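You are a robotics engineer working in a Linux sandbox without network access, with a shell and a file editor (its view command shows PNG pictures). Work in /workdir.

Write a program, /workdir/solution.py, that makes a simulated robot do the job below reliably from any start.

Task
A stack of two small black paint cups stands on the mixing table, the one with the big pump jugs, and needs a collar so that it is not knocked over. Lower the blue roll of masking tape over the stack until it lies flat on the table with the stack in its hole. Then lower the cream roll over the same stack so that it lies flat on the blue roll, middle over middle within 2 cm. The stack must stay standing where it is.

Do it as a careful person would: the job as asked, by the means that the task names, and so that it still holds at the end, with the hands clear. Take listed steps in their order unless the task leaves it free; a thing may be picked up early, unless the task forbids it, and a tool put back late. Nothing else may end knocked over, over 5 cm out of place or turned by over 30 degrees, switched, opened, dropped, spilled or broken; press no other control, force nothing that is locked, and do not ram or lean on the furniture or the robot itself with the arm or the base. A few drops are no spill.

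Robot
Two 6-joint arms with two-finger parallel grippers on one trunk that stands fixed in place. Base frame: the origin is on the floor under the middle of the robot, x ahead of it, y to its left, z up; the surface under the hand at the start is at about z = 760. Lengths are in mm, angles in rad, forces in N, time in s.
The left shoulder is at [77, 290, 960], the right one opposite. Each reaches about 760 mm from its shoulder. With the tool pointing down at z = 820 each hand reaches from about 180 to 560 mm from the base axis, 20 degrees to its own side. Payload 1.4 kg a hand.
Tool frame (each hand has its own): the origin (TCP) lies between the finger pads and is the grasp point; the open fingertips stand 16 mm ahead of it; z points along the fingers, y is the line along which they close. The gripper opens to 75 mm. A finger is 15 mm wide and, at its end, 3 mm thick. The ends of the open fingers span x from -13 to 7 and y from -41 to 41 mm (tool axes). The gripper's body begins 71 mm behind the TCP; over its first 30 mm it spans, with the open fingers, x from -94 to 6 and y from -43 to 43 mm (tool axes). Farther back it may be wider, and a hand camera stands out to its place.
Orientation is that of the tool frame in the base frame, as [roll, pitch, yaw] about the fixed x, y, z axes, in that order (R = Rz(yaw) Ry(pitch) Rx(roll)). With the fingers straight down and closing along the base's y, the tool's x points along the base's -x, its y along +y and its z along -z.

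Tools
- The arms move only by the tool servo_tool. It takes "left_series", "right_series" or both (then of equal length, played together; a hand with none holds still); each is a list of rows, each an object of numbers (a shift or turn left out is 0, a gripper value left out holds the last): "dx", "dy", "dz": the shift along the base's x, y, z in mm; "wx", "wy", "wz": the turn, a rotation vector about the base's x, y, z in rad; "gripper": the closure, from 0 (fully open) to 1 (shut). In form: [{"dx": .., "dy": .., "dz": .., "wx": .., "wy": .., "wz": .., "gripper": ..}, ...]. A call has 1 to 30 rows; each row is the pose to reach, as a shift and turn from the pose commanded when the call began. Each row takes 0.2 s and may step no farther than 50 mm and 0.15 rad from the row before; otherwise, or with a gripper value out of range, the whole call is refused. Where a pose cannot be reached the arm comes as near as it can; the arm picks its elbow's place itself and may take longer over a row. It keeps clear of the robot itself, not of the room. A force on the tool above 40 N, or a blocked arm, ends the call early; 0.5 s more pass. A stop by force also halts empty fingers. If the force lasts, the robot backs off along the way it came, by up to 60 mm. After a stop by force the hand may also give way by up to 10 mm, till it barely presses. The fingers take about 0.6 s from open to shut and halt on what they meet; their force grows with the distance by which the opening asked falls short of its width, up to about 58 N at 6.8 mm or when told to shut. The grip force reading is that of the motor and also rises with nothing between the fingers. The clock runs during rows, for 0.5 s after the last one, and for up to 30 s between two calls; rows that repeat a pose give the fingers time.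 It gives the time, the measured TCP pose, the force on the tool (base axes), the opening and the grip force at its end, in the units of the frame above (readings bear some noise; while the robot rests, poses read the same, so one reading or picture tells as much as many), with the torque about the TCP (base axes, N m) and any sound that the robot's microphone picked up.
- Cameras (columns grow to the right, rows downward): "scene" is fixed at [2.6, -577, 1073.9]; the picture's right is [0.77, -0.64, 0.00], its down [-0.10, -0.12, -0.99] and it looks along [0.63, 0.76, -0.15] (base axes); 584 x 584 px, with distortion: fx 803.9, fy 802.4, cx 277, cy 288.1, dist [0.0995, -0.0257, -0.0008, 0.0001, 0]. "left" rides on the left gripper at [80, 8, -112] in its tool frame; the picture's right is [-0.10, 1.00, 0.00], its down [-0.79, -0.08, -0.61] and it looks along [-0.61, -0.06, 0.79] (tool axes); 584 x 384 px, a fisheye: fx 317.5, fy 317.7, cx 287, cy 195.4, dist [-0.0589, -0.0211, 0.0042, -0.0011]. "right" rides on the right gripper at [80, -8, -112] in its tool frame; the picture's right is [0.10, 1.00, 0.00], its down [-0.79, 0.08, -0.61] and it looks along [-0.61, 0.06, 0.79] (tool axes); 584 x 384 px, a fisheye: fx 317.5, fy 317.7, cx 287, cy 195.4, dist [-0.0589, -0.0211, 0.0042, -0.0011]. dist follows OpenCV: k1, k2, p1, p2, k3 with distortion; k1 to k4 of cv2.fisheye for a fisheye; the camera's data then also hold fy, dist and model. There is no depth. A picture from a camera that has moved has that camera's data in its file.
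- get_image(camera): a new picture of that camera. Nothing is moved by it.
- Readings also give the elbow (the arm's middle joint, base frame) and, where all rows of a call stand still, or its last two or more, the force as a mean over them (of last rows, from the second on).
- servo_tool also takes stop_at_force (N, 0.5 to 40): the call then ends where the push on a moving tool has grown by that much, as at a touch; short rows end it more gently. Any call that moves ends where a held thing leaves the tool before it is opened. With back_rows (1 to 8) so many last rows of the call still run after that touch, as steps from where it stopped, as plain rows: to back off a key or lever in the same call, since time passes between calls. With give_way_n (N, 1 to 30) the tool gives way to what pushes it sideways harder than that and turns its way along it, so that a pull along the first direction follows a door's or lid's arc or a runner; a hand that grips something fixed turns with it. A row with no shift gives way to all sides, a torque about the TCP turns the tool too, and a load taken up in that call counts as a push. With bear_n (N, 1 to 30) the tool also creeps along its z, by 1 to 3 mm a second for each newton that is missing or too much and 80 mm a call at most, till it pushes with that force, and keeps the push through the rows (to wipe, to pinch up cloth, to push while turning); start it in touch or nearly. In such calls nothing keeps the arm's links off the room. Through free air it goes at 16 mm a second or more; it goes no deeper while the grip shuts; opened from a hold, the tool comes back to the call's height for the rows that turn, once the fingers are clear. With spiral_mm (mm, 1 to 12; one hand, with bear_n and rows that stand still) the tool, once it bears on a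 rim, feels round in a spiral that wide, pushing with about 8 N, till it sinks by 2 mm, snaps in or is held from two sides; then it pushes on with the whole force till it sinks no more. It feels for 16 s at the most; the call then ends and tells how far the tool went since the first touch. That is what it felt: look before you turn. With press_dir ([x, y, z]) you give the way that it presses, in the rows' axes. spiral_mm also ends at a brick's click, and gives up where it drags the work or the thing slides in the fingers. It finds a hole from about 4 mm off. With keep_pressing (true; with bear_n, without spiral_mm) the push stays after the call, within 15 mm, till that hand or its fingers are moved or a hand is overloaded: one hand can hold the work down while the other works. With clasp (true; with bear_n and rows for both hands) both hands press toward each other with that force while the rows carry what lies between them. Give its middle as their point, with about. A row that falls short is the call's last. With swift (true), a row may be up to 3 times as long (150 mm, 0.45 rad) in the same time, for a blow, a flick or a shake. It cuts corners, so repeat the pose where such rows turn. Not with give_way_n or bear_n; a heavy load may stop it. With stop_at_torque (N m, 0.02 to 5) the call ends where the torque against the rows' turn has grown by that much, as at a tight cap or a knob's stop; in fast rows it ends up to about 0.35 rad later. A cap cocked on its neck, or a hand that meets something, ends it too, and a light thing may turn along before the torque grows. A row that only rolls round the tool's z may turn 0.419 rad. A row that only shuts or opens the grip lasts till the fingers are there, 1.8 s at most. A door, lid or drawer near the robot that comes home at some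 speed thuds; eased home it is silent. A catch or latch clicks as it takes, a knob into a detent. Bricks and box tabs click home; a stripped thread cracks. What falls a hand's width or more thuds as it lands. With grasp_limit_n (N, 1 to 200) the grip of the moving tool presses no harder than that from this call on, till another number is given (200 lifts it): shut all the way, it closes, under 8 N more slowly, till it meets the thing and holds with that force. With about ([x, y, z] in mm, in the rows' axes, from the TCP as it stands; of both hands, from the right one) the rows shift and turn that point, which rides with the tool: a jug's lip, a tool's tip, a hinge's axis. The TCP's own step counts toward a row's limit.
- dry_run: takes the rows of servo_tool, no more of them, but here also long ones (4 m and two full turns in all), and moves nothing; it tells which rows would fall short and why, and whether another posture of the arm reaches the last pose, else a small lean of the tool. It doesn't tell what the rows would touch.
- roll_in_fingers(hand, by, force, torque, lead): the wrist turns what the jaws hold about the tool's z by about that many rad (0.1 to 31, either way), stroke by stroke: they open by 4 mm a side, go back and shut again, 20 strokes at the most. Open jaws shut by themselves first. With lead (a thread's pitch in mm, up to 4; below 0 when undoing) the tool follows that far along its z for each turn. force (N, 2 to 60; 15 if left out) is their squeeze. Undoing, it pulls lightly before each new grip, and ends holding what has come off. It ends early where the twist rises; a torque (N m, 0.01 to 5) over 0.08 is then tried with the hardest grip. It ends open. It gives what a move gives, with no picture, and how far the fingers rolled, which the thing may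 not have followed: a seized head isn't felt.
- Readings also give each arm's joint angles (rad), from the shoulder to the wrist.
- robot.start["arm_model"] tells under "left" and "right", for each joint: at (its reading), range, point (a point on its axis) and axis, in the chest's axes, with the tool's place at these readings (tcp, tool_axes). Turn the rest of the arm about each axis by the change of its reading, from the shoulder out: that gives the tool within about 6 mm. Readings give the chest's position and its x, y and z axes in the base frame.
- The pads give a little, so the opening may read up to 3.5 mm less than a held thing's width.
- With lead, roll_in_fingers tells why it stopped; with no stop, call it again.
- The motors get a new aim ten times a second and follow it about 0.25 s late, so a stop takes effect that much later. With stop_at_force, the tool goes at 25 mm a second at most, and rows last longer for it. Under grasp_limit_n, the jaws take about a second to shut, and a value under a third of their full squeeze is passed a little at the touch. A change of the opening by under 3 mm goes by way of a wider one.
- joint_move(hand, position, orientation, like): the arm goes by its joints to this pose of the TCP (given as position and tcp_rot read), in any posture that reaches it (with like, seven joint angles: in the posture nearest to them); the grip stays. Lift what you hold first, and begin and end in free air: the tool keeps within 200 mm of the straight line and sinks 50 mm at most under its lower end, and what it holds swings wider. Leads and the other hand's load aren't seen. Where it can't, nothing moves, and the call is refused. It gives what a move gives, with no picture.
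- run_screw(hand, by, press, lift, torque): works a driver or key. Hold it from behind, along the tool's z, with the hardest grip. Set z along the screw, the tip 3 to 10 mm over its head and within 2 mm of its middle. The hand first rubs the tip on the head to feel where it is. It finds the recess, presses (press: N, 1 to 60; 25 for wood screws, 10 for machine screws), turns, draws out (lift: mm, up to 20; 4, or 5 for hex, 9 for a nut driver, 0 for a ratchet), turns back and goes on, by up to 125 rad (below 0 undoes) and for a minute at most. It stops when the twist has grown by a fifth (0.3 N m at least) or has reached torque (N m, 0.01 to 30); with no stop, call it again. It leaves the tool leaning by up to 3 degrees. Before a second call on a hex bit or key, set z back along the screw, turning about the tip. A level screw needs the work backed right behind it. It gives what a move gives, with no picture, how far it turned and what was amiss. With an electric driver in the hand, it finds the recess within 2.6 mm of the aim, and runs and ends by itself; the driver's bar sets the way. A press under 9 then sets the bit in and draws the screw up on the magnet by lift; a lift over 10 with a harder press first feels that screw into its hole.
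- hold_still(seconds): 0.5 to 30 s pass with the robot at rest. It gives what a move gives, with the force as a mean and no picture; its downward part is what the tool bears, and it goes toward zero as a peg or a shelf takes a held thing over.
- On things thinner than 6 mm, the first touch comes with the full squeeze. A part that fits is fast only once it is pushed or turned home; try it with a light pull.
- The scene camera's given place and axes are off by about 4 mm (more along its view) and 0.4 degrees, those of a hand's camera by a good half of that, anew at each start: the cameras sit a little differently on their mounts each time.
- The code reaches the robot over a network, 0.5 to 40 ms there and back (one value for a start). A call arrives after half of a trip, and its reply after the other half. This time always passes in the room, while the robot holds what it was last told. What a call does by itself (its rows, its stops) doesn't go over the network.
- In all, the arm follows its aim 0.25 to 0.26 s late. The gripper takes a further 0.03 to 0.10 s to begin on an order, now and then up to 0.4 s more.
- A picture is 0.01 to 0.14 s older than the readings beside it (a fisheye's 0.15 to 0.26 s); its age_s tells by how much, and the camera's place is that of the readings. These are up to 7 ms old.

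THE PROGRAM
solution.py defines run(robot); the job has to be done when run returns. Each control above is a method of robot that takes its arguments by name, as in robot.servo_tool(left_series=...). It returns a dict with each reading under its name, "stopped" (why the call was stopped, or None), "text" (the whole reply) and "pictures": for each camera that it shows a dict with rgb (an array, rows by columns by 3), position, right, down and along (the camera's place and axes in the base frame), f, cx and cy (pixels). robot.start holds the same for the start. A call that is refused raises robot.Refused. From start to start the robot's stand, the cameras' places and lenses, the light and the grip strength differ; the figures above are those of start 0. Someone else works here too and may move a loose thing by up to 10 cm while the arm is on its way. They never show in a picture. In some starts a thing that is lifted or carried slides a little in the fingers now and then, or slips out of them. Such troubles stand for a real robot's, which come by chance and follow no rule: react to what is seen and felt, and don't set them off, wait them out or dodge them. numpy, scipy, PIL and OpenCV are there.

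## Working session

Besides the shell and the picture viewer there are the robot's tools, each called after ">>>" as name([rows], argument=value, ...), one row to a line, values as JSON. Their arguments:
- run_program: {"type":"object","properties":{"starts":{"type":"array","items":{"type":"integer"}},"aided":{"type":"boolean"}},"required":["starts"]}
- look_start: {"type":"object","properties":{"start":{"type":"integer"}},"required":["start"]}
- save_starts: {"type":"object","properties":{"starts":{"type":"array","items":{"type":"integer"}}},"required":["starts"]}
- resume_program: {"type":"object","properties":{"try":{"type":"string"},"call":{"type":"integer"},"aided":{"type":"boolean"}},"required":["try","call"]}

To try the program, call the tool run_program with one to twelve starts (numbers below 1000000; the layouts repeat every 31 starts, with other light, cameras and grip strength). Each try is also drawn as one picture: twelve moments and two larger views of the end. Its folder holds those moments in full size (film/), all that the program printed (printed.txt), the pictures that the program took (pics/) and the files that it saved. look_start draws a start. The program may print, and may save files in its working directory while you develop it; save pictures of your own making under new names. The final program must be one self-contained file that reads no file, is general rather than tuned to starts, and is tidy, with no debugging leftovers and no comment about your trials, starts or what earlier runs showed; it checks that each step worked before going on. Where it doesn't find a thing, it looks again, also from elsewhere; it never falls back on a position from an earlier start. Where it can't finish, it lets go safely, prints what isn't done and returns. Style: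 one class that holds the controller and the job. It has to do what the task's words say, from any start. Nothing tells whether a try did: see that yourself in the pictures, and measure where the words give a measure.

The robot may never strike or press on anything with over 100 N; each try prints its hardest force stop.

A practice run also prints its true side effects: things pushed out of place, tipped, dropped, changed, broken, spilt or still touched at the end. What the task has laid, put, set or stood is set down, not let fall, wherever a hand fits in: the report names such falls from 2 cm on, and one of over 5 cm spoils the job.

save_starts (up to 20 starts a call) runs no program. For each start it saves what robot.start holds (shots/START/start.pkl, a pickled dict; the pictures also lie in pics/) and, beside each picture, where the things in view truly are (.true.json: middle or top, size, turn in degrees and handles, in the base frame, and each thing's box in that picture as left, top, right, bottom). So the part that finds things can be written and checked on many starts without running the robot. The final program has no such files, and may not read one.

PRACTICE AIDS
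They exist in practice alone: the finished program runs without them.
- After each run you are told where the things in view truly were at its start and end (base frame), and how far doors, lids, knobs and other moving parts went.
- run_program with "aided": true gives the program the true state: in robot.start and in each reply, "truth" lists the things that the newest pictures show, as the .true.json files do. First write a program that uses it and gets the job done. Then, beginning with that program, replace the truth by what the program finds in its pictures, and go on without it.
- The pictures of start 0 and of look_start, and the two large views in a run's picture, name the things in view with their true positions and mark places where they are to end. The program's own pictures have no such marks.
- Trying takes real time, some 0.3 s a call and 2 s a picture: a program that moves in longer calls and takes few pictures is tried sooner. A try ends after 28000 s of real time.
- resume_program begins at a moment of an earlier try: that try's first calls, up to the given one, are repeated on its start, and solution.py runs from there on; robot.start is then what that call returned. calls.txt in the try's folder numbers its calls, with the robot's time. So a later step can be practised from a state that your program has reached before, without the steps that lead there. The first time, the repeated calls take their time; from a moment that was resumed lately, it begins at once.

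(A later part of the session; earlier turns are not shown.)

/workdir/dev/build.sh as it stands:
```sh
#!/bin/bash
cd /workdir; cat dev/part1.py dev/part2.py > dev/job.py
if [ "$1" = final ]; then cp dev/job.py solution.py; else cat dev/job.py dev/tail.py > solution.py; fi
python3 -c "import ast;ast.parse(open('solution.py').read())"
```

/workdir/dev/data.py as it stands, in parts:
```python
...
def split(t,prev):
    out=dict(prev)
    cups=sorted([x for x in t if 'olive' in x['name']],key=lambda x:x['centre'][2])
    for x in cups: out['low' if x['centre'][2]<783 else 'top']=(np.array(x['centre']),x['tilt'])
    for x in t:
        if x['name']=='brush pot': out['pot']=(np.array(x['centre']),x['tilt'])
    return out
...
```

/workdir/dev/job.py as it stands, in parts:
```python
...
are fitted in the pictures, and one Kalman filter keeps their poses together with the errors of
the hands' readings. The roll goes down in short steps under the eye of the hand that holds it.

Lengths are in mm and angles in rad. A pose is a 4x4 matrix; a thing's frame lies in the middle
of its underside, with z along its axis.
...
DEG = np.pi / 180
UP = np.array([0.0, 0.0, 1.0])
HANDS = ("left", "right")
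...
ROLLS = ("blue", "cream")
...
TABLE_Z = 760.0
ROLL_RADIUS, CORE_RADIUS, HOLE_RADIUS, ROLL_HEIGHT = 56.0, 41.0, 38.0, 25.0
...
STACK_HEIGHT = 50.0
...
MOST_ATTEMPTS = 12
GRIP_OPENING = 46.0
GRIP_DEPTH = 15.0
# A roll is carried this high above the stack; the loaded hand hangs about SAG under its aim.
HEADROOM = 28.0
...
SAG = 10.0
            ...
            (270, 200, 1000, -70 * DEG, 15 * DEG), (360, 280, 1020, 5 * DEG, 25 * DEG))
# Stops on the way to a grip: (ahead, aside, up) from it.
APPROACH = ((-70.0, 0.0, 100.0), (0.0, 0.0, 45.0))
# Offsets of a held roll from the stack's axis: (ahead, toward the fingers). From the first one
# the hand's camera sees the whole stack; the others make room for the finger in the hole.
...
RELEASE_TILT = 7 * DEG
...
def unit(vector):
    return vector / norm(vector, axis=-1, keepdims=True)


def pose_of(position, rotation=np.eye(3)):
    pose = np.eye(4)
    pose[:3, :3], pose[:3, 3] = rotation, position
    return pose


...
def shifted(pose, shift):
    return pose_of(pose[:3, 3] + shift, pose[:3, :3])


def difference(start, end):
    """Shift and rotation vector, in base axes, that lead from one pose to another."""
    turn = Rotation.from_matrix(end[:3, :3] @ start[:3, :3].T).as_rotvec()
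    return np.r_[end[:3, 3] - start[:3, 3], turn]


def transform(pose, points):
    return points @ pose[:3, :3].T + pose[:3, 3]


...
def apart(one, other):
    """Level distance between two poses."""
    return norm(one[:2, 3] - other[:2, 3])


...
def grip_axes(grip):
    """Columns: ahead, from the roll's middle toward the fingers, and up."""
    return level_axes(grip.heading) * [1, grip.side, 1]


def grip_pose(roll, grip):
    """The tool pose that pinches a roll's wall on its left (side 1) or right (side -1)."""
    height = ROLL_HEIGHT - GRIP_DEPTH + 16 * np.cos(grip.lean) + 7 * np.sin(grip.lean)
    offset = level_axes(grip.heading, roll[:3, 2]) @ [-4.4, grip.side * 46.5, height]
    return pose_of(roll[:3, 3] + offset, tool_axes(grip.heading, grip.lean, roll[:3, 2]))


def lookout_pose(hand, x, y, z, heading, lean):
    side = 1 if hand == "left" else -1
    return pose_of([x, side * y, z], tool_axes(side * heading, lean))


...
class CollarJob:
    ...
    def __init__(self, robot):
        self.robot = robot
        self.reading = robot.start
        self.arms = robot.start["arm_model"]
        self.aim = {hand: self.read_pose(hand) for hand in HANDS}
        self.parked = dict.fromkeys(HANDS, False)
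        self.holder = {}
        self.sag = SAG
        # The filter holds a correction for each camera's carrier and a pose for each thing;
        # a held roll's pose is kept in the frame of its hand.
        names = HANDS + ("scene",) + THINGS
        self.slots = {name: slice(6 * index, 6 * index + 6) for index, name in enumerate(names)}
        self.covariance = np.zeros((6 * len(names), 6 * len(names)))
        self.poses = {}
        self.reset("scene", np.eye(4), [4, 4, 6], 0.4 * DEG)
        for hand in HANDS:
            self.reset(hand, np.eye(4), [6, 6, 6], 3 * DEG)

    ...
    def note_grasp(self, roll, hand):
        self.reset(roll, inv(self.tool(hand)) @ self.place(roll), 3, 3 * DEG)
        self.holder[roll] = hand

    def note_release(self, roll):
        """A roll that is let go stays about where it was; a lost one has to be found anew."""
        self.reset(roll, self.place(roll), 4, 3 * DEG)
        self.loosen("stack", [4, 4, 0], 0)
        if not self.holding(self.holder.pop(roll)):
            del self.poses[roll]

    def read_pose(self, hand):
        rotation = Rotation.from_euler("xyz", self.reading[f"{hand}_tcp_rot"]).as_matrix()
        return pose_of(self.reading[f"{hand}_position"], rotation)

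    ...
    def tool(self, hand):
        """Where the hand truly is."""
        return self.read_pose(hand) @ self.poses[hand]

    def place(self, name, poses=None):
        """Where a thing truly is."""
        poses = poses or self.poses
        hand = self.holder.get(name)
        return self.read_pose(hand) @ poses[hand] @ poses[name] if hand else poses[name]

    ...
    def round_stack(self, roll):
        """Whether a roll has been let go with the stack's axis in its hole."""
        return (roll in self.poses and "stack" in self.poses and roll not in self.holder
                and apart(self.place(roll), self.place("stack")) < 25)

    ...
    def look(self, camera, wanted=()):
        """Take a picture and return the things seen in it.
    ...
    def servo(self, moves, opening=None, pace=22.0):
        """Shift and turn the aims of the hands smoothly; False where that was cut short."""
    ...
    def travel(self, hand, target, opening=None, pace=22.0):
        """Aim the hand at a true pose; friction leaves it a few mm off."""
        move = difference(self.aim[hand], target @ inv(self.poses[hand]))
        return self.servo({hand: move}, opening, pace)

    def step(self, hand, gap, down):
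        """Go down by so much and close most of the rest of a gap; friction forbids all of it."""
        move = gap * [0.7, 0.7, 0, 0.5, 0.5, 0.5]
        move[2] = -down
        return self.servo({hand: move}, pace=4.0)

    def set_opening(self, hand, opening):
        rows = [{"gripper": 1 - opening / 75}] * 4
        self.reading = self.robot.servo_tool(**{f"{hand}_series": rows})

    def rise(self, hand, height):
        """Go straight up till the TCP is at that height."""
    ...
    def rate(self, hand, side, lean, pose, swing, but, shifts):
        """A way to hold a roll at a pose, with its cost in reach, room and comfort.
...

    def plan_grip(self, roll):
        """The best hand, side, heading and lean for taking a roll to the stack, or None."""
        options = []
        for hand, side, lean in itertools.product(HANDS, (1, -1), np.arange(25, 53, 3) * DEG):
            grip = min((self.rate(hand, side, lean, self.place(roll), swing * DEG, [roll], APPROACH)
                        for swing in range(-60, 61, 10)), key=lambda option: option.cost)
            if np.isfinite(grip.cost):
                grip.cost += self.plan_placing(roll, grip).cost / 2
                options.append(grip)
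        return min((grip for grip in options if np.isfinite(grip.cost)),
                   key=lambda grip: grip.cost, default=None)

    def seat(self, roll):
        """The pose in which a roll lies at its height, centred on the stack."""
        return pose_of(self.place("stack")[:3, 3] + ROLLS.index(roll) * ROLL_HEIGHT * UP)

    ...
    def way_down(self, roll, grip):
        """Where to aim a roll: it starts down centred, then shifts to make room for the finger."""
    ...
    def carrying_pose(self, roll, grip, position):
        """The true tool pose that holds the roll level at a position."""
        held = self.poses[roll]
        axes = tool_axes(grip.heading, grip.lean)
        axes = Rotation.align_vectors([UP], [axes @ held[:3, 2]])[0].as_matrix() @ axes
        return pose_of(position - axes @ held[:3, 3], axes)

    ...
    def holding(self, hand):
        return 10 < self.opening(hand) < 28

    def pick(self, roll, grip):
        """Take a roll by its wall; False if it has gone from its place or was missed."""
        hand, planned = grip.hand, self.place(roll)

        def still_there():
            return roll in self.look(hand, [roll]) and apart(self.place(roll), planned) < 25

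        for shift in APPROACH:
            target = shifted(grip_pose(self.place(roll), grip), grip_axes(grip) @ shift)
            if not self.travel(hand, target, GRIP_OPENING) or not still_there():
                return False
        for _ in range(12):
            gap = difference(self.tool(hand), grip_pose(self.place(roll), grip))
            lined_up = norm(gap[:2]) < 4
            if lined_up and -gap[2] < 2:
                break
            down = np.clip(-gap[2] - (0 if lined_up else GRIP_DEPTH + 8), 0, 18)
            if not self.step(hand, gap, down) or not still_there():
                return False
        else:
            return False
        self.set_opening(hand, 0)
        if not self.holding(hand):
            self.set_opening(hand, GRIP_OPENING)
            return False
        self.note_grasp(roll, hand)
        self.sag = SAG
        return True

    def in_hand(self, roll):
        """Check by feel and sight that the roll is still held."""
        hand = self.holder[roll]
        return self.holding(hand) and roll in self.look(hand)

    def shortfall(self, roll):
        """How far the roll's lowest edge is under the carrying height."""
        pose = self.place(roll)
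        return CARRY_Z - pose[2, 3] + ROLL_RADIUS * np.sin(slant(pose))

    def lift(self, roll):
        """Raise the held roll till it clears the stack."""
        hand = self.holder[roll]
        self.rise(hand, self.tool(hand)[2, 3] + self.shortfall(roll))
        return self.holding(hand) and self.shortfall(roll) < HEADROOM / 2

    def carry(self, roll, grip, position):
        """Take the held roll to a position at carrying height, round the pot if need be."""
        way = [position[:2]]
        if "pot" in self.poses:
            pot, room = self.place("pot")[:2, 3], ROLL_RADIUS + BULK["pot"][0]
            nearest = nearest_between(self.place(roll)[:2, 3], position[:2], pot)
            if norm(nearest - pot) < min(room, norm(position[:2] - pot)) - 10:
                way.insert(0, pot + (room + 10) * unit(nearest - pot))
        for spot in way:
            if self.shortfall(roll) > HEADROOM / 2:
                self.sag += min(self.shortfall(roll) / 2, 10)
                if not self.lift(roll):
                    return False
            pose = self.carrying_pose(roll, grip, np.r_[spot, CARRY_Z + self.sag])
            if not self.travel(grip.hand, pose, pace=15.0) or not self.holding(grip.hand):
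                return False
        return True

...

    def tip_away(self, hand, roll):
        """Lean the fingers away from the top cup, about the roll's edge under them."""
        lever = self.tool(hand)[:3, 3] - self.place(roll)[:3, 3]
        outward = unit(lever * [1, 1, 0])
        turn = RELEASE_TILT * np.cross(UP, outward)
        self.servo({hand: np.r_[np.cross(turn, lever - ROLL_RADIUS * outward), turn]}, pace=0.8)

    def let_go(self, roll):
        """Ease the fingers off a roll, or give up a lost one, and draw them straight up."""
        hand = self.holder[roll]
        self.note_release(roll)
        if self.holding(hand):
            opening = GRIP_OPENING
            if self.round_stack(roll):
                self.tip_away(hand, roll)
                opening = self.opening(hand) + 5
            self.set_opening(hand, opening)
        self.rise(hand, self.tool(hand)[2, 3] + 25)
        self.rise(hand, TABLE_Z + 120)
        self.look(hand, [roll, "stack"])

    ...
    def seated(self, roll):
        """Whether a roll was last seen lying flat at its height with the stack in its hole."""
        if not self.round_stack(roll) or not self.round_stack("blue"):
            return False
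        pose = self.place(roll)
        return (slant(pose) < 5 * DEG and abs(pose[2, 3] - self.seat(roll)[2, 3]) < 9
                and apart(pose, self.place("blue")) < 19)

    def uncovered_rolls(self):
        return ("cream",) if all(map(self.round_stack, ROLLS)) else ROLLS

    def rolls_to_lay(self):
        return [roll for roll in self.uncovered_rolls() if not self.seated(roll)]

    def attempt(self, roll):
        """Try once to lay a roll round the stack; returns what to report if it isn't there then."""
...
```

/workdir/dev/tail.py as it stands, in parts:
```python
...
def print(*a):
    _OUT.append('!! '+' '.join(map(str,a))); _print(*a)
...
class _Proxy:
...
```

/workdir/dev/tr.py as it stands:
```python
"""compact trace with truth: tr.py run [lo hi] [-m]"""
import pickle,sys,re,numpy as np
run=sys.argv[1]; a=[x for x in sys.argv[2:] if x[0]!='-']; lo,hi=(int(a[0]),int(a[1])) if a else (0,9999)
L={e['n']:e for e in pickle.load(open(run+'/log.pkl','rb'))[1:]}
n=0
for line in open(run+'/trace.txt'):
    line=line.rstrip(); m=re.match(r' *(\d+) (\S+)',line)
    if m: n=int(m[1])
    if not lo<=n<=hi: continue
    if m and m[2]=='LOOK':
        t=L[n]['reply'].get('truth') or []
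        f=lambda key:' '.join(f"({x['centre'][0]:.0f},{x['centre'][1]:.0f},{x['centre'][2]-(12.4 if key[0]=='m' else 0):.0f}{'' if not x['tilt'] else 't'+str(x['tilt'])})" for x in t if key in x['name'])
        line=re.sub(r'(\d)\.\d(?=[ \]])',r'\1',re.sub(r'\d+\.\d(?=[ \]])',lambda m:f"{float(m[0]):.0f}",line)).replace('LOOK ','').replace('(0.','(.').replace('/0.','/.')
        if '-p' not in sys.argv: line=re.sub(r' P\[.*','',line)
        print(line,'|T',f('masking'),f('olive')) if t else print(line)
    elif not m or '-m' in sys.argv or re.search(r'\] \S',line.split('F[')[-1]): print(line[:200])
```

View /workdir/dev/fall_246913.png

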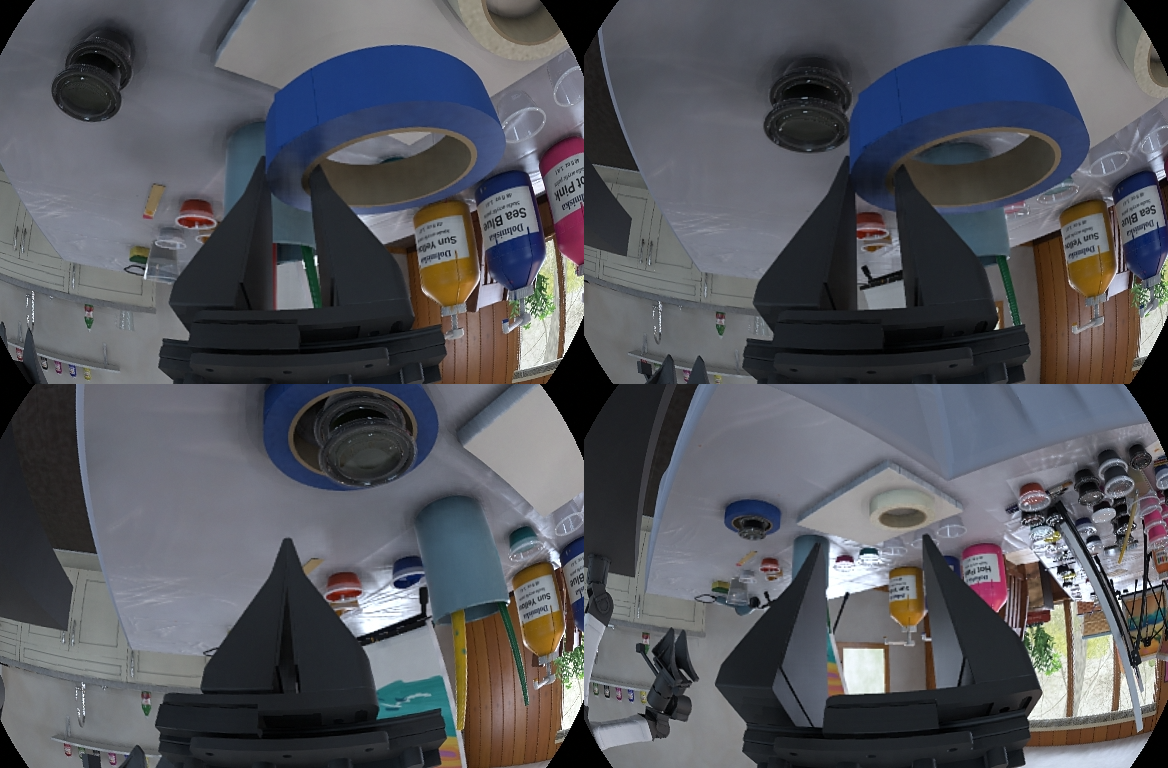

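```bash
cd /workdir && cp dev/part1.py dev/part1_v5.py && cp dev/part2.py dev/part2_v5.py && cat > dev/t27.py <<'E'
import pickle,glob,numpy as np,sys
sys.path.insert(0,'dev')
from job import *
np.set_printoptions(precision=1,suppress=True,linewidth=200)
ys=[]
for run in sorted(glob.glob('runs/02[4-6]_*/log.pkl')):
    L=pickle.load(open(run,'rb')); out=[]; aim={h:np.array(L[0]['reply'][h+'_position'],float) for h in HANDS}; lag=[]; last=[]
    for i,e in enumerate(L[1:],1):
        if e['kind']=='servo_tool':
            for h in HANDS:
                if h+'_series' in e['kw']:
                    r=e['kw'][h+'_series'][-1]; aim[h]=aim[h]+[r.get(k,0) for k in('dx','dy','dz')]
                    if e['reply']['stopped']: aim[h]=np.array(e['reply'][h+'_position'],float)
                    last.append(e['reply'][h+'_position'][2]-aim[h][2])
        if e['kind']=='grasp':
            roll,h=e['a']; lag.append(np.round(last[-5:-1]))
            nxt=[x for x in L[i:i+14] if x['kind']=='get_image' and x.get('holder',{}).get(roll)==h and roll in x['seen']]
            if nxt:
                P=nxt[0]['poses'][roll]; c=transform(P,np.array([0,0,17.]))
                out.append(f"{roll[0]}{h[0]} y={c[1]:.1f}"); ys.append(abs(c[1]))
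    print(run.split('/')[1],out,[list(map(int,l)) for l in lag])
print(np.mean(ys),np.std(ys))
E
python3 dev/t27.py
```

```text
025_start10085 ['bl y=48.4', 'cl y=48.3'] [[7, 7, 9, 8], [5, 8, 9, 7]]
025_start103 ['bl y=47.6', 'cl y=46.8'] [[6, 9, 10, 7], [4, 8, 9, 10]]
025_start105 ['br y=-45.9', 'cl y=45.3'] [[9, 5, 8, 7], [5, 8, 10, 6]]
025_start1201 ['bl y=45.7', 'cl y=45.8'] [[4, 9, 7, 9], [4, 10, 7, 9]]
025_start5643 ['br y=-46.5', 'cl y=45.0'] [[3, 7, 8, 8], [6, 8, 10, 9]]
025_start8 ['bl y=46.0', 'cl y=46.0'] [[10, 6, 8, 9], [4, 8, 9, 8]]
026_start10085 ['bl y=48.6', 'cl y=48.2'] [[6, 9, 9, 10], [5, 5, 8, 8]]
026_start103 ['bl y=47.4', 'cl y=46.6'] [[5, 8, 9, 9], [4, 9, 9, 4]]
026_start105 ['br y=-45.8', 'cl y=45.3'] [[6, 8, 10, 10], [5, 9, 9, 9]]
026_start106 ['bl y=45.8', 'cl y=45.4'] [[5, 10, 10, 8], [4, 11, 10, 10], [5, 10, 9, 10]]
026_start11 ['bl y=46.8', 'cl y=47.1'] [[5, 8, 10, 10], [5, 9, 9, 8]]
026_start23 ['bl y=46.6', 'cl y=46.4', 'cr y=47.4'] [[6, 9, 9, 9], [4, 7, 8, 8], [3, 6, 6, 7]]
026_start29 ['bl y=46.6', 'cl y=46.1'] [[4, 7, 9, 8], [5, 9, 9, 7], [4, 7, 9, 9]]
026_start5643 ['br y=-46.1', 'cl y=44.2'] [[2, 7, 8, 8], [9, 6, 9, 10]]
46.475784862516875 1.0560226577559235
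```

```bash
cd /workdir && python3 - <<'E'
def sub(path, old, new):
    s=open(path).read(); assert s.count(old)==1,(path,old,s.count(old)); open(path,'w').write(s.replace(old,new))
p1,p2='dev/part1.py','dev/part2.py'
sub(p1,'''the hands' readings. The roll goes down in short steps under the eye of the hand that holds it.
''','''the hands' readings. The roll goes down in short steps under the eye of the hand that holds it.
A roll that slips out is picked up and laid again, also where it has fallen round the stack.
''')
sub(p1,'''GRIP_OPENING = 46.0
GRIP_DEPTH = 15.0
''','''# The jaws' opening for a roll that lies free, and for one with the stack in its hole.
GRIP_OPENING, SNUG_OPENING = 46.0, 27.0
GRIP_DEPTH = 15.0
# A roll that left the fingers higher than this above its seat does not count as lowered.
LONGEST_FALL = 18.0
''')
sub(p1,'''# Stops on the way to a grip: (ahead, aside, up) from it.
APPROACH = ((-70.0, 0.0, 100.0), (0.0, 0.0, 45.0))
''','''# Stops on the way to a grip: (ahead, aside, up) from it.
APPROACH = np.array([[-70.0, 0.0, 100.0], [0.0, 0.0, 45.0]])
''')
sub(p1,'''def lookout_pose(''','''def leaning_out(tool, roll, angle):
    """A tool pose turned away from a roll's axis, about the roll's edge under the fingers."""
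    outward = unit((tool - roll)[:3, 3] * [1, 1, 0])
    edge = roll[:3, 3] + ROLL_RADIUS * outward
    turn = Rotation.from_rotvec(angle * np.cross(UP, outward)).as_matrix()
    return pose_of(edge, turn) @ shifted(tool, -edge)


def lookout_pose(''')
sub(p2,'''        self.holder = {}
        self.sag = SAG
''','''        self.holder = {}
        self.fallen = set()
        self.sag = SAG
''')
sub(p2,'''        self.holder[roll] = hand

''','''        self.holder[roll] = hand
        self.fallen.discard(roll)

''')
sub(p2,'''        if not self.holding(self.holder.pop(roll)):
            del self.poses[roll]
''','''        if not self.holding(self.holder.pop(roll)):
            if self.poses.pop(roll)[2, 3] - self.seat(roll)[2, 3] > LONGEST_FALL:
                self.fallen.add(roll)
''')
sub(p2,'''    def plan_grip(self, roll):
        """The best hand, side, heading and lean for taking a roll to the stack, or None."""
        options = []
        for hand, side, lean in itertools.product(HANDS, (1, -1), np.arange(25, 53, 3) * DEG):
            grip = min((self.rate(hand, side, lean, self.place(roll), swing * DEG, [roll], APPROACH)
                        for swing in range(-60, 61, 10)), key=lambda option: option.cost)
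''','''    def spare_room(self, roll, grip):
        """How far a roll lies off the stack's axis toward the fingers."""
        return (self.place(roll) - self.seat(roll))[:3, 3] @ grip_axes(grip)[:, 1]

    def rate_taking(self, roll, hand, side, lean, swing):
        """A way to take a roll; one round the stack is best taken where its hole has most room."""
        snug = self.round_stack(roll)
        grip = self.rate(hand, side, lean, self.place(roll), swing,
                         ROLLS + ("stack",) if snug else [roll], APPROACH)
        if snug:
            grip.cost += max(8 - self.spare_room(roll, grip), 0) ** 2 / 6
        return grip

    def plan_grip(self, roll):
        """The best hand, side, heading and lean for taking a roll to the stack, or None."""
        options = []
        for hand, side, lean in itertools.product(HANDS, (1, -1), np.arange(25, 53, 3) * DEG):
            grip = min((self.rate_taking(roll, hand, side, lean, swing * DEG)
                        for swing in range(-60, 61, 10)), key=lambda option: option.cost)
''')
s=open(p2).read()
a=s.index('    def pick(self, roll, grip):'); b=s.index('    def in_hand(self, roll):')
s=s[:a]+'''    def pick(self, roll, grip):
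        """Take a roll by its wall; False if it has gone from its place or was missed.

        Where the stack is in the hole, the jaws come in narrow and leaning away from the cups.
        """
        hand, planned, snug = grip.hand, self.place(roll), self.round_stack(roll)
        opening, leeway, stride = (SNUG_OPENING, 1.5, 9) if snug else (GRIP_OPENING, 4, 18)
        tilt = snug * np.interp(self.spare_room(roll, grip), (0, 7), (RELEASE_TILT, 0))
        jutting = snug * max(TABLE_Z + STACK_HEIGHT - ROLL_HEIGHT - planned[2, 3], 0)

        def target():
            return leaning_out(grip_pose(self.place(roll), grip), self.place(roll), tilt)

        def still_there():
            return roll in self.look(hand, [roll]) and apart(self.place(roll), planned) < 25

        for shift in APPROACH + jutting * UP:
            stop = shifted(target(), grip_axes(grip) @ shift)
            if not self.travel(hand, stop, opening) or not still_there():
                return False
        for _ in range(25):
            gap = difference(self.tool(hand), target())
            lined_up = norm(gap[:2]) < 4 and abs(gap[:3] @ grip_axes(grip)[:, 1]) < leeway
            if norm(gap[:2]) < 4 and -gap[2] < 2:
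                break
            down = np.clip(-gap[2] - (0 if lined_up else GRIP_DEPTH + jutting + 8), 0, stride)
            if not self.step(hand, gap, down) or self.blocked(hand) or not still_there():
                return False
        else:
            return False
        self.set_opening(hand, 0)
        if not self.holding(hand):
            self.set_opening(hand, opening)
            return False
        self.note_grasp(roll, hand)
        self.sag = SAG
        return True

'''+s[b:]
open(p2,'w').write(s)
sub(p2,'''        return 10 < self.opening(hand) < 28

''','''        return 10 < self.opening(hand) < 28

    def blocked(self, hand):
        """Whether a hand on its way down stays higher above its aim than friction explains."""
        return self.read_pose(hand)[2, 3] - self.aim[hand][2, 3] > 17

''')
sub(p2,'''    def lift(self, roll):
        """Raise the held roll till it clears the stack."""
        hand = self.holder[roll]
        self.rise(hand, self.tool(hand)[2, 3] + self.shortfall(roll))
        return''','''    def lift(self, roll, grip):
        """Raise the held roll till it clears the stack; off the stack it goes in watched steps."""
        hand = grip.hand
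        for _ in range(15):
            if apart(self.place(roll), self.seat(roll)) > 25 or self.shortfall(roll) < HEADROOM - 4:
                break
            if not self.in_hand(roll):
                return False
            way_up = self.carrying_pose(roll, grip, self.way_down(roll, grip))
            self.step(hand, difference(self.tool(hand), way_up), -9)
        if self.holding(hand):
            self.rise(hand, self.tool(hand)[2, 3] + self.shortfall(roll))
        return''')
s=open(p2).read(); print(s.count('self.lift(roll)')); s=s.replace('self.lift(roll)','self.lift(roll, grip)'); open(p2,'w').write(s)
s=open(p2).read()
a=s.index('    def tip_away(self, hand, roll):'); b=s.index('    def let_go(self, roll):')
s=s[:a]+s[b:]
open(p2,'w').write(s)
sub(p2,'''                self.tip_away(hand, roll)
''','''                tipped = leaning_out(self.tool(hand), self.place(roll), RELEASE_TILT)
                self.servo({hand: difference(self.tool(hand), tipped)}, pace=0.8)
''')
sub(p2,'''        return [roll for roll in self.uncovered_rolls() if not self.seated(roll)]
''','''        return [roll for roll in self.uncovered_rolls()
                if roll in self.fallen or not self.seated(roll)]
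''')
E
cat > dev/exp_drop.py <<'E'


# ===== experiment: each roll is once released above the stack, to practise taking it off again =====
class _Exp(_Dbg):
    todo=None; spread=(0,8)
    def line_up(s,roll,g):
        g=super().line_up(roll,g)
        if g and roll in s.todo:
            s.todo.remove(roll); a=s.rng.uniform(0,7); d=s.rng.uniform(*s.spread)*np.array([np.cos(a),np.sin(a),0])
            for _ in range(3):
                gap=difference(s.tool(g.hand),s.carrying_pose(roll,g,s.seat(roll)[:3,3]+d)); s.step(g.hand,gap,np.clip(s.place(roll)[2,3]-TABLE_Z-62,0,9)); s.in_hand(roll)
            if s.holding(g.hand):
                _OUT.append(f'!! DROP {roll} at {np.round(s.place(roll)[:3,3]-s.seat(roll)[:3,3])}')
                s.set_opening(g.hand,26); s.rise(g.hand,s.tool(g.hand)[2,3]+15); s.set_opening(g.hand,0)
            return None
        return g
def run(robot):
    try:
        J=_Exp(_Proxy(robot)); J.rng=np.random.default_rng(int(robot.start['pictures']['scene']['rgb'].sum())); J.todo=set(ROLLS); J.run()
    except Exception: print(_tb.format_exc())
    finally:
        _pk.dump(_LOG,open('log.pkl','wb')); open('trace.txt','w').write('\n'.join(_OUT)+'\n')
E
dev/build.sh && cat dev/exp_drop.py >> solution.py && awk 'length>100{print FILENAME": "FNR}' dev/job.py; python3 -c "import ast;ast.parse(open('/workdir/solution.py').read())"; grep -n "def lift" -A16 dev/job.py
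```

```text
3
915:    def lift(self, roll, grip):
916-        """Raise the held roll till it clears the stack; off the stack it goes in watched steps."""
917-        hand = grip.hand
918-        for _ in range(15):
919-            if apart(self.place(roll), self.seat(roll)) > 25 or self.shortfall(roll) < HEADROOM - 4:
920-                break
921-            if not self.in_hand(roll):
922-                return False
923-            way_up = self.carrying_pose(roll, grip, self.way_down(roll, grip))
924-            self.step(hand, difference(self.tool(hand), way_up), -9)
925-        if self.holding(hand):
926-            self.rise(hand, self.tool(hand)[2, 3] + self.shortfall(roll))
927-        return self.holding(hand) and self.shortfall(roll) < HEADROOM / 2
928-
929-    def carry(self, roll, grip, position):
930-        """Take the held roll to a position at carrying height, round the pot if need be."""
931-        way = [position[:2]]
```

>>> run_program(starts=[1,2,3,5], aided=true)

```text
start 1: the program ran to its end; ended at 309 s after 230 calls; force stops 0; side effects: masking tape was dropped, not set down; masking tape was let fall 5 cm into its place; picture: runs/031_start1/film.png
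truly, at the start (base frame, mm): masking tape middle [540.0, -60.0, 788.0], turned -90.0 degrees; mixing table top [615.0, -581.0, 760.0], turned -90.0 degrees; masking tape middle [570.0, 60.0, 788.0], turned -90.0 degrees; cup lid middle [390.0, -150.0, 809.0], turned -90.0 degrees; small cup of olive paint middle [390.0, -150.0, 796.0], turned -90.0 degrees; cup lid middle [390.0, -150.0, 784.0], turned -90.0 degrees; small cup of olive paint middle [390.0, -150.0, 771.0], turned -90.0 degrees; wide brush middle [533.0, -214.0, 873.0], turned -2.0 degrees; round brush middle [583.0, -187.0, 872.0], turned -122.0 degrees; flat brush middle [581.0, -244.0, 872.0], turned 119.0 degrees; brush pot middle [565.0, -215.0, 815.0], turned -90.0 degrees; small canvas middle [570.0, 0.0, 768.0], turned 0.0 degrees; stir stick middle [485.0, -440.0, 761.0], turned -88.0 degrees; mixing cup of blue paint middle [610.0, -330.0, 775.0], turned -12.0 degrees; mixing cup of coral paint middle [550.0, -410.0, 775.0], turned 67.0 degrees; spare cup of pink paint middle [705.0, -265.0, 775.0], turned -111.0 degrees
truly, at the end (base frame, mm): masking tape middle [380.0, -149.0, 772.0], turned -95.0 degrees; mixing table top [615.0, -581.0, 760.0], turned -90.0 degrees; masking tape middle [384.0, -151.0, 797.0], turned -125.0 degrees; cup lid middle [390.0, -148.0, 809.0], turned -88.0 degrees; small cup of olive paint middle [390.0, -148.0, 796.0], turned -88.0 degrees; wide brush middle [533.0, -214.0, 873.0], turned -2.0 degrees; stir stick middle [485.0, -440.0, 761.0], turned -88.0 degrees; flat brush middle [581.0, -244.0, 872.0], turned 119.0 degrees; round brush middle [583.0, -187.0, 872.0], turned -122.0 degrees; mixing cup of coral paint middle [550.0, -410.0, 775.0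], turned 67.0 degrees; brush pot middle [565.0, -215.0, 815.0], turned -90.0 degrees; mixing cup of blue paint middle [610.0, -330.0, 775.0], turned -12.0 degrees; mixing cup of white paint middle [545.0, -570.0, 775.0], turned 179.0 degrees; mixing cup of yellow paint middle [605.0, -490.0, 775.0], turned -26.0 degrees; cup lid middle [674.0, 428.0, 822.0], turned 4.0 degrees; cup of black paint middle [674.0, 428.0, 806.0], turned 4.0 degrees
Done: both rolls lie flat round the stack.

start 2: the program ran to its end; ended at 305 s after 229 calls; force stops 0; side effects: masking tape was dropped, not set down; masking tape was let fall 6 cm into its place; picture: runs/031_start2/film.png
truly, at the start (base frame, mm): masking tape middle [540.0, -10.0, 788.0], turned -90.0 degrees; mixing table top [615.0, -531.0, 760.0], turned -90.0 degrees; masking tape middle [570.0, 110.0, 788.0], turned -90.0 degrees; cup lid middle [390.0, -100.0, 809.0], turned -90.0 degrees; small cup of olive paint middle [390.0, -100.0, 796.0], turned -90.0 degrees; cup lid middle [390.0, -100.0, 784.0], turned -90.0 degrees; small cup of olive paint middle [390.0, -100.0, 771.0], turned -90.0 degrees; wide brush middle [533.0, -164.0, 873.0], turned -2.0 degrees; round brush middle [583.0, -137.0, 872.0], turned -122.0 degrees; flat brush middle [581.0, -194.0, 872.0], turned 119.0 degrees; brush pot middle [565.0, -165.0, 815.0], turned -90.0 degrees; small canvas middle [570.0, 50.0, 768.0], turned 0.0 degrees; stir stick middle [485.0, -390.0, 761.0], turned -88.0 degrees; mixing cup of blue paint middle [610.0, -280.0, 775.0], turned -12.0 degrees; mixing cup of coral paint middle [550.0, -360.0, 775.0], turned 67.0 degrees; cup lid middle [715.0, -130.0, 791.0], turned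 -167.0 degrees
truly, at the end (base frame, mm): masking tape middle [380.0, -104.0, 772.0], turned -110.0 degrees; mixing table top [615.0, -531.0, 760.0], turned -90.0 degrees; masking tape middle [392.0, -93.0, 797.0], turned -137.0 degrees; cup lid middle [388.0, -98.0, 809.0], turned -88.0 degrees; stir stick middle [485.0, -390.0, 761.0], turned -88.0 degrees; wide brush middle [533.0, -164.0, 873.0], turned -2.0 degrees; small cup of olive paint middle [388.0, -98.0, 796.0], turned -88.0 degrees; flat brush middle [581.0, -194.0, 872.0], turned 119.0 degrees; mixing cup of coral paint middle [550.0, -360.0, 775.0], turned 67.0 degrees; round brush middle [583.0, -137.0, 872.0], turned -122.0 degrees; brush pot middle [565.0, -165.0, 815.0], turned -90.0 degrees; mixing cup of white paint middle [545.0, -520.0, 775.0], turned 179.0 degrees; mixing cup of blue paint middle [610.0, -280.0, 775.0], turned -12.0 degrees; mixing cup of yellow paint middle [605.0, -440.0, 775.0], turned -26.0 degrees; water cup middle [550.0, -625.0, 803.0], turned -90.0 degrees; cup lid middle [674.0, 478.0, 822.0], turned 4.0 degrees
Done: both rolls lie flat round the stack.

start 3: the program ran to its end; ended at 311 s after 237 calls; force stops 0; side effects: none; picture: runs/031_start3/film.png
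truly, at the start (base frame, mm): masking tape middle [590.0, -10.0, 788.0], turned -90.0 degrees; mixing table top [665.0, -531.0, 760.0], turned -90.0 degrees; masking tape middle [620.0, 110.0, 788.0], turned -90.0 degrees; cup lid middle [440.0, -100.0, 809.0], turned -90.0 degrees; small cup of olive paint middle [440.0, -100.0, 796.0], turned -90.0 degrees; cup lid middle [440.0, -100.0, 784.0], turned -90.0 degrees; small cup of olive paint middle [440.0, -100.0, 771.0], turned -90.0 degrees; wide brush middle [583.0, -164.0, 873.0], turned -2.0 degrees; round brush middle [633.0, -137.0, 872.0], turned -122.0 degrees; flat brush middle [631.0, -194.0, 872.0], turned 119.0 degrees; brush pot middle [615.0, -165.0, 815.0], turned -90.0 degrees; small canvas middle [620.0, 50.0, 768.0], turned 0.0 degrees; stir stick middle [535.0, -390.0, 761.0], turned -88.0 degrees; mixing cup of coral paint middle [600.0, -360.0, 775.0], turned 67.0 degrees; mixing cup of blue paint middle [660.0, -280.0, 775.0], turned -12.0 degrees
truly, at the end (base frame, mm): masking tape middle [442.0, -108.0, 772.0], turned -101.0 degrees; mixing table top [665.0, -531.0, 760.0], turned -90.0 degrees; masking tape middle [441.0, -106.0, 797.0], turned -109.0 degrees; cup lid middle [439.0, -101.0, 809.0], turned -89.0 degrees; small cup of olive paint middle [439.0, -101.0, 796.0], turned -89.0 degrees; stir stick middle [535.0, -390.0, 761.0], turned -88.0 degrees; wide brush middle [583.0, -164.0, 873.0], turned -2.0 degrees; mixing cup of coral paint middle [600.0, -360.0, 775.0], turned 67.0 degrees; flat brush middle [631.0, -194.0, 872.0], turned 119.0 degrees; brush pot middle [615.0, -165.0, 815.0], turned -90.0 degrees; round brush middle [633.0, -137.0, 872.0], turned -122.0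 degrees; mixing cup of white paint middle [595.0, -520.0, 775.0], turned 179.0 degrees; mixing cup of blue paint middle [660.0, -280.0, 775.0], turned -12.0 degrees; mixing cup of yellow paint middle [655.0, -440.0, 775.0], turned -26.0 degrees
Done: both rolls lie flat round the stack.

start 5: the program ran to its end; ended at 326 s after 237 calls; force stops 0; side effects: none; picture: runs/031_start5/film.png
truly, at the start (base frame, mm): masking tape middle [540.0, -10.0, 788.0], turned -90.0 degrees; mixing table top [615.0, -531.0, 760.0], turned -90.0 degrees; masking tape middle [570.0, 110.0, 788.0], turned -90.0 degrees; cup lid middle [390.0, -100.0, 809.0], turned -90.0 degrees; small cup of olive paint middle [390.0, -100.0, 796.0], turned -90.0 degrees; cup lid middle [390.0, -100.0, 784.0], turned -90.0 degrees; small cup of olive paint middle [390.0, -100.0, 771.0], turned -90.0 degrees; wide brush middle [533.0, -164.0, 873.0], turned -2.0 degrees; round brush middle [583.0, -136.0, 872.0], turned -122.0 degrees; flat brush middle [581.0, -194.0, 872.0], turned 119.0 degrees; brush pot middle [565.0, -165.0, 815.0], turned -90.0 degrees; small canvas middle [570.0, 50.0, 768.0], turned 0.0 degrees; stir stick middle [485.0, -390.0, 761.0], turned -88.0 degrees; mixing cup of blue paint middle [610.0, -280.0, 775.0], turned -12.0 degrees; mixing cup of coral paint middle [550.0, -360.0, 775.0], turned 67.0 degrees; portion cup middle [710.0, 120.0, 775.0], turned 139.0 degrees
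truly, at the end (base frame, mm): masking tape middle [388.0, -103.0, 772.0], turned -109.0 degrees; mixing table top [615.0, -531.0, 760.0], turned -90.0 degrees; masking tape middle [390.0, -102.0, 797.0], turned -121.0 degrees; stir stick middle [485.0, -390.0, 761.0], turned -88.0 degrees; cup lid middle [391.0, -97.0, 809.0], turned -87.0 degrees; wide brush middle [533.0, -164.0, 873.0], turned -2.0 degrees; small cup of olive paint middle [391.0, -97.0, 796.0], turned -87.0 degrees; mixing cup of coral paint middle [550.0, -360.0, 775.0], turned 67.0 degrees; flat brush middle [581.0, -194.0, 872.0], turned 119.0 degrees; round brush middle [583.0, -136.0, 872.0], turned -122.0 degrees; brush pot middle [565.0, -165.0, 815.0], turned -90.0 degrees; mixing cup of white paint middle [545.0, -520.0, 775.0], turned 179.0 degrees; mixing cup of blue paint middle [610.0, -280.0, 775.0], turned -12.0 degrees; mixing cup of yellow paint middle [605.0, -440.0, 775.0], turned -26.0 degrees; water cup middle [550.0, -625.0, 803.0], turned -90.0 degrees; cup lid middle [674.0, 478.0, 822.0], turned 4.0 degrees
Done: both rolls lie flat round the stack.
```

```bash
cd /workdir && for s in 1 2 3 5; do echo "=== $s"; grep -n -E '^(!!|PLAN|LINEUP)' runs/031_start$s/trace.txt; done; python3 dev/tr.py runs/031_start1 28 115 | cut -c1-190
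```

```text
=== 1
6:PLAN blue right side 1 head 36 lean 31 cost 3.6
28:LINEUP head 34 cost 6.2
35:!! DROP blue at [ 1.  1. 63.]
46:PLAN blue left side -1 head -54 lean 31 cost 6.7
98:LINEUP head -54 cost 2.7
132:PLAN cream left side -1 head -35 lean 31 cost 2.9
153:LINEUP head -63 cost 5.5
160:!! DROP cream at [-1. -1. 40.]
172:PLAN cream left side -1 head -53 lean 31 cost 5.5
212:LINEUP head -53 cost 2.8
242:!! Done: both rolls lie flat round the stack.
=== 2
6:PLAN blue left side -1 head -53 lean 31 cost 2.0
27:LINEUP head -61 cost 2.7
34:!! DROP blue at [-1. -8. 64.]
45:PLAN blue left side -1 head -52 lean 31 cost 1.4
97:LINEUP head -51 cost 2.7
131:PLAN cream left side -1 head -20 lean 31 cost 2.7
152:LINEUP head -51 cost 5.4
159:!! DROP cream at [ 2.  5. 38.]
171:PLAN cream left side 1 head -40 lean 31 cost 3.2
211:LINEUP head -51 cost 2.6
241:!! Done: both rolls lie flat round the stack.
=== 3
6:PLAN blue left side -1 head -50 lean 37 cost 3.7
33:LINEUP head -56 cost 3.9
40:!! DROP blue at [ 4. -5. 62.]
52:PLAN blue right side -1 head 28 lean 31 cost 5.3
106:LINEUP head 28 cost 2.7
140:PLAN cream left side -1 head -28 lean 34 cost 3.3
161:LINEUP head -46 cost 5.7
168:!! DROP cream at [-7. -3. 38.]
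180:PLAN cream left side -1 head -47 lean 31 cost 3.2
221:LINEUP head -46 cost 2.7
249:!! Done: both rolls lie flat round the stack.
=== 5
6:PLAN blue left side -1 head -53 lean 31 cost 2.0
27:LINEUP head -61 cost 2.7
34:!! DROP blue at [ 0. -4. 63.]
45:PLAN blue left side -1 head -41 lean 31 cost 3.6
109:LINEUP head -51 cost 0.1
143:PLAN cream left side -1 head -20 lean 31 cost 2.6
164:LINEUP head -51 cost 5.3
171:!! DROP cream at [ 1. -0. 39.]
183:PLAN cream right side -1 head 31 lean 34 cost 7.6
221:LINEUP head 32 cost 2.9
249:!! Done: both rolls lie flat round the stack.
 29 right B*[392 -150 829]0.5d(.67/.85) c[569 59 774]0.4d(.80/.22) S[389 -153 759](.79/.45) |T (391,-148,830t1) (570,60,776) (390,-150,796) (390,-150,771)
 31 right B*[390 -152 823]0.4d(.72/.85) c[569 59 774]0.4d(.80/.22) s[389 -153 759](.65/.27) |T (390,-149,824t1) (570,60,776) (390,-150,796) (390,-150,771)
!! DROP blue at [ 1.  1. 63.]
 37 right c[569 59 774]0.4d(.69/.31) s[389 -153 759](.55/.85) |T (387,-151,760) (570,60,776) (390,-150,796) (390,-150,771)
 39 scene B[392 -149 764]0.2d(.96/.78) C[569 59 774]0.4d(.93/.88) S[390 -153 760](.78/1.00) |T (387,-151,760) (570,60,776) (390,-150,796) (390,-150,771)
 40 left B[386 -155 759]0.2d(.79/.78) C[569 59 774]0.4d(.62/1.00) S[389 -154 759](.84/1.00) |T (387,-151,760) (570,60,776) (390,-150,796) (390,-150,771)
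 41 right B[386 -154 759]0.1d(.85/.73) C[569 59 774]0.4d(.94/.99) S[388 -153 759](.63/1.00) |T (387,-151,760) (570,60,776) (390,-150,796) (390,-150,771)
PLAN blue left side -1 head -54 lean 31 cost 6.7
 43 left B[389 -153 759]0.1d(.70/.73) c[571 59 774]0.4d S[392 -152 760](.65/1.00) |T (387,-151,760) (570,60,776) (390,-150,796) (390,-150,771)
 45 left B[388 -153 759]0.2d(.88/.63) c[571 59 774]0.4d S[392 -152 760](.75/1.00) |T (387,-151,760) (570,60,776) (390,-150,796) (390,-150,771)
 47 left B[388 -153 759]0.3d(.94/.59) c[571 59 774]0.4d S[392 -152 760](.75/1.00) |T (387,-151,760) (570,60,776) (390,-150,796) (390,-150,771)
 49 left B[388 -153 759]0.3d(.90/.61) c[570 59 774]0.4d S[392 -152 760](.74/1.00) |T (387,-151,760) (570,60,776) (390,-150,796) (390,-150,771)
 51 left B[388 -152 759]0.3d(.91/.62) c[570 60 774]0.4d S[392 -152 760](.79/1.00) |T (387,-151,760) (570,60,776) (390,-150,796) (390,-150,771)
 53 left B[388 -152 760]0.4d(.91/.64) c[570 60 774]0.4d S[392 -152 760](.82/1.00) |T (387,-151,760) (570,60,776) (390,-150,796) (390,-150,771)
 55 left B[388 -152 760]0.4d(.91/.64) c[570 60 774]0.4d S[391 -152 760](.83/.96) |T (387,-151,760) (570,60,776) (390,-150,796) (390,-150,771)
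 57 left B[388 -152 760]0.4d(.90/.69) c[570 60 774]0.5d S[391 -152 760](.78/.88) |T (387,-151,760) (570,60,776) (390,-150,796) (390,-150,771)
 59 left B[388 -153 760]0.4d(.87/.68) c[570 59 774]0.5d S[391 -152 760](.75/.82) |T (387,-151,760) (570,60,776) (390,-150,796) (390,-150,771)
 61 left B[388 -153 760]0.3d(.78/.68) c[570 59 774]0.5d S[391 -152 760](.75/.80) |T (387,-151,760) (570,60,776) (391,-150,796) (390,-150,771)
 63 left B[388 -153 760]0.3d(.75/.67) c[570 59 774]0.4d S[392 -152 760](.78/.80) |T (387,-151,760) (570,60,776) (392,-149,796) (390,-150,771)
 65 left B*[390 -155 764]3.5d(.84/.54) c[570 59 774]0.4d S[392 -152 760](.69/.81) |T (390,-155,764t4) (570,60,776) (392,-149,796) (390,-150,771)
 67 left B*[390 -154 763]2.3d(.88/.55) c[571 60 774]0.4d S[392 -151 760](.73/.83) |T (389,-155,763t3) (570,60,776) (392,-149,796) (390,-150,771)
 69 left B*[386 -151 762]1.4d(.87/.58) c[571 60 774]0.4d S[393 -151 760](.61/.86) |T (384,-151,762t2) (570,60,776) (392,-149,796) (390,-150,771)
 71 left B*[382 -147 763]2.1d(.86/.59) c[571 60 774]0.4d S[393 -151 760](.68/.87) |T (380,-147,764t2) (570,60,776) (391,-149,796) (389,-150,771)
 73 left B*[383 -147 768]2.1d(.86/.56) c[571 60 774]0.4d S[393 -151 760](.73/.82) |T (382,-147,768t2) (570,60,776) (391,-149,796) (389,-149,771)
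 75 left B*[386 -152 778]1.1d(.85/.58) c[571 60 774]0.4d S[393 -151 760](.69/.65) |T (385,-152,778t1) (570,60,776) (391,-149,796) (389,-149,771)
 77 left B*[388 -154 787]0.1d(.85/.73) c[571 60 774]0.4d s[393 -151 760](.72/.39) |T (387,-154,788) (570,60,776) (391,-149,796) (389,-149,771)
 79 left B*[388 -153 795]0.2d(.82/.72) c[571 60 774]0.4d s[393 -151 760](.81/.29) |T (386,-153,795) (570,60,776) (391,-149,796) (389,-149,771)
 81 left B*[390 -153 804]0.1d(.80/.81) c[571 60 774]0.4d s[393 -151 760](1.00/.20) |T (388,-152,805) (570,60,776) (391,-149,796) (389,-149,771)
 83 left B*[392 -151 813]0.1d(.83/.82) c[571 60 774]0.4d s[393 -151 760](.68/.24) |T (390,-151,814t1) (570,60,776) (391,-149,796) (389,-149,771)
 86 left B*[395 -152 838]0.4d(.80/.82) c[572 60 774]0.4d S[393 -151 760](.59/.60) |T (391,-151,838t1) (570,60,776) (391,-149,796) (389,-149,771)
 88 left B*[443 -75 837]2.1d(.92/.82) c[572 60 774]0.4d(.74/.30) S[391 -154 759](.72/.96) |T (442,-74,837t2) (570,60,776) (391,-149,796) (389,-149,771)
 90 left B*[387 -153 847]0.7d(.80/.82) c[572 60 774]0.4d S[391 -153 759](.63/.63) |T (386,-150,846t1) (570,60,776) (391,-149,796) (389,-149,771)
 91 right B*[388 -151 846]1.3d(.63/1.00) c[572 60 774]0.4d(.54/1.00) S[391 -150 759](.76/.77) |T (386,-150,846t1) (570,60,776) (391,-149,796) (389,-149,771)
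 92 scene B*[389 -150 845]1.4d(.88/1.00) C[572 60 774]0.4d(.91/.88) S[391 -150 759](.82/.88) |T (386,-150,846t1) (570,60,776) (391,-149,796) (389,-149,771)
LINEUP head -54 cost 2.7
 94 left B*[389 -150 837]0.9d(.80/.81) c[572 60 774]0.4d S[391 -150 759](.62/.55) |T (386,-150,838t1) (570,60,776) (391,-149,796) (389,-149,771)
 96 left B*[390 -151 830]0.4d(.79/.81) c[572 60 774]0.4d s[391 -150 759](.56/.41) |T (387,-151,830) (570,60,776) (391,-149,796) (389,-149,771)
 98 left B*[390 -150 821]0.2d(.84/.82) c[572 60 774]0.4d s[391 -150 759](.41/.27) |T (386,-150,822) (570,60,776) (391,-149,796) (389,-149,771)
100 left B*[390 -151 814]0.4d(.88/.81) c[572 60 774]0.4d s[391 -150 759](.71/.24) |T (387,-151,815t1) (570,60,776) (391,-149,796) (389,-149,771)
102 left B*[389 -150 804]0.2d(.75/.81) c[572 60 774]0.4d s[391 -150 759](.90/.24) |T (386,-149,805) (570,60,776) (391,-149,796) (389,-149,771)
104 left B*[390 -150 795]0.2d(.82/.72) c[572 60 774]0.4d s[391 -150 759](.93/.30) |T (386,-150,796) (570,60,776) (391,-149,796) (389,-149,771)
106 left B*[388 -150 783]0.6d(.84/.73) c[572 60 774]0.4d S[391 -149 759](.64/.47) |T (385,-149,786) (570,60,776) (391,-149,796) (389,-149,771)
108 left B*[388 -151 776]0.3d(.76/.68) c[572 60 774]0.4d S[391 -149 759](.61/.65) |T (386,-150,779) (570,60,776) (391,-149,796) (389,-149,771)
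110 left B*[386 -151 767]0.3d(.85/.56) c[572 60 774]0.4d S[391 -149 758](.79/.79) |T (385,-149,767) (570,60,776) (391,-149,796) (389,-149,771)
112 left B*[387 -152 760]0.2d(.85/.57) c[572 60 774]0.4d S[391 -149 759](.70/.84) |T (386,-151,761t1) (570,60,776) (391,-149,796) (389,-149,771)
```

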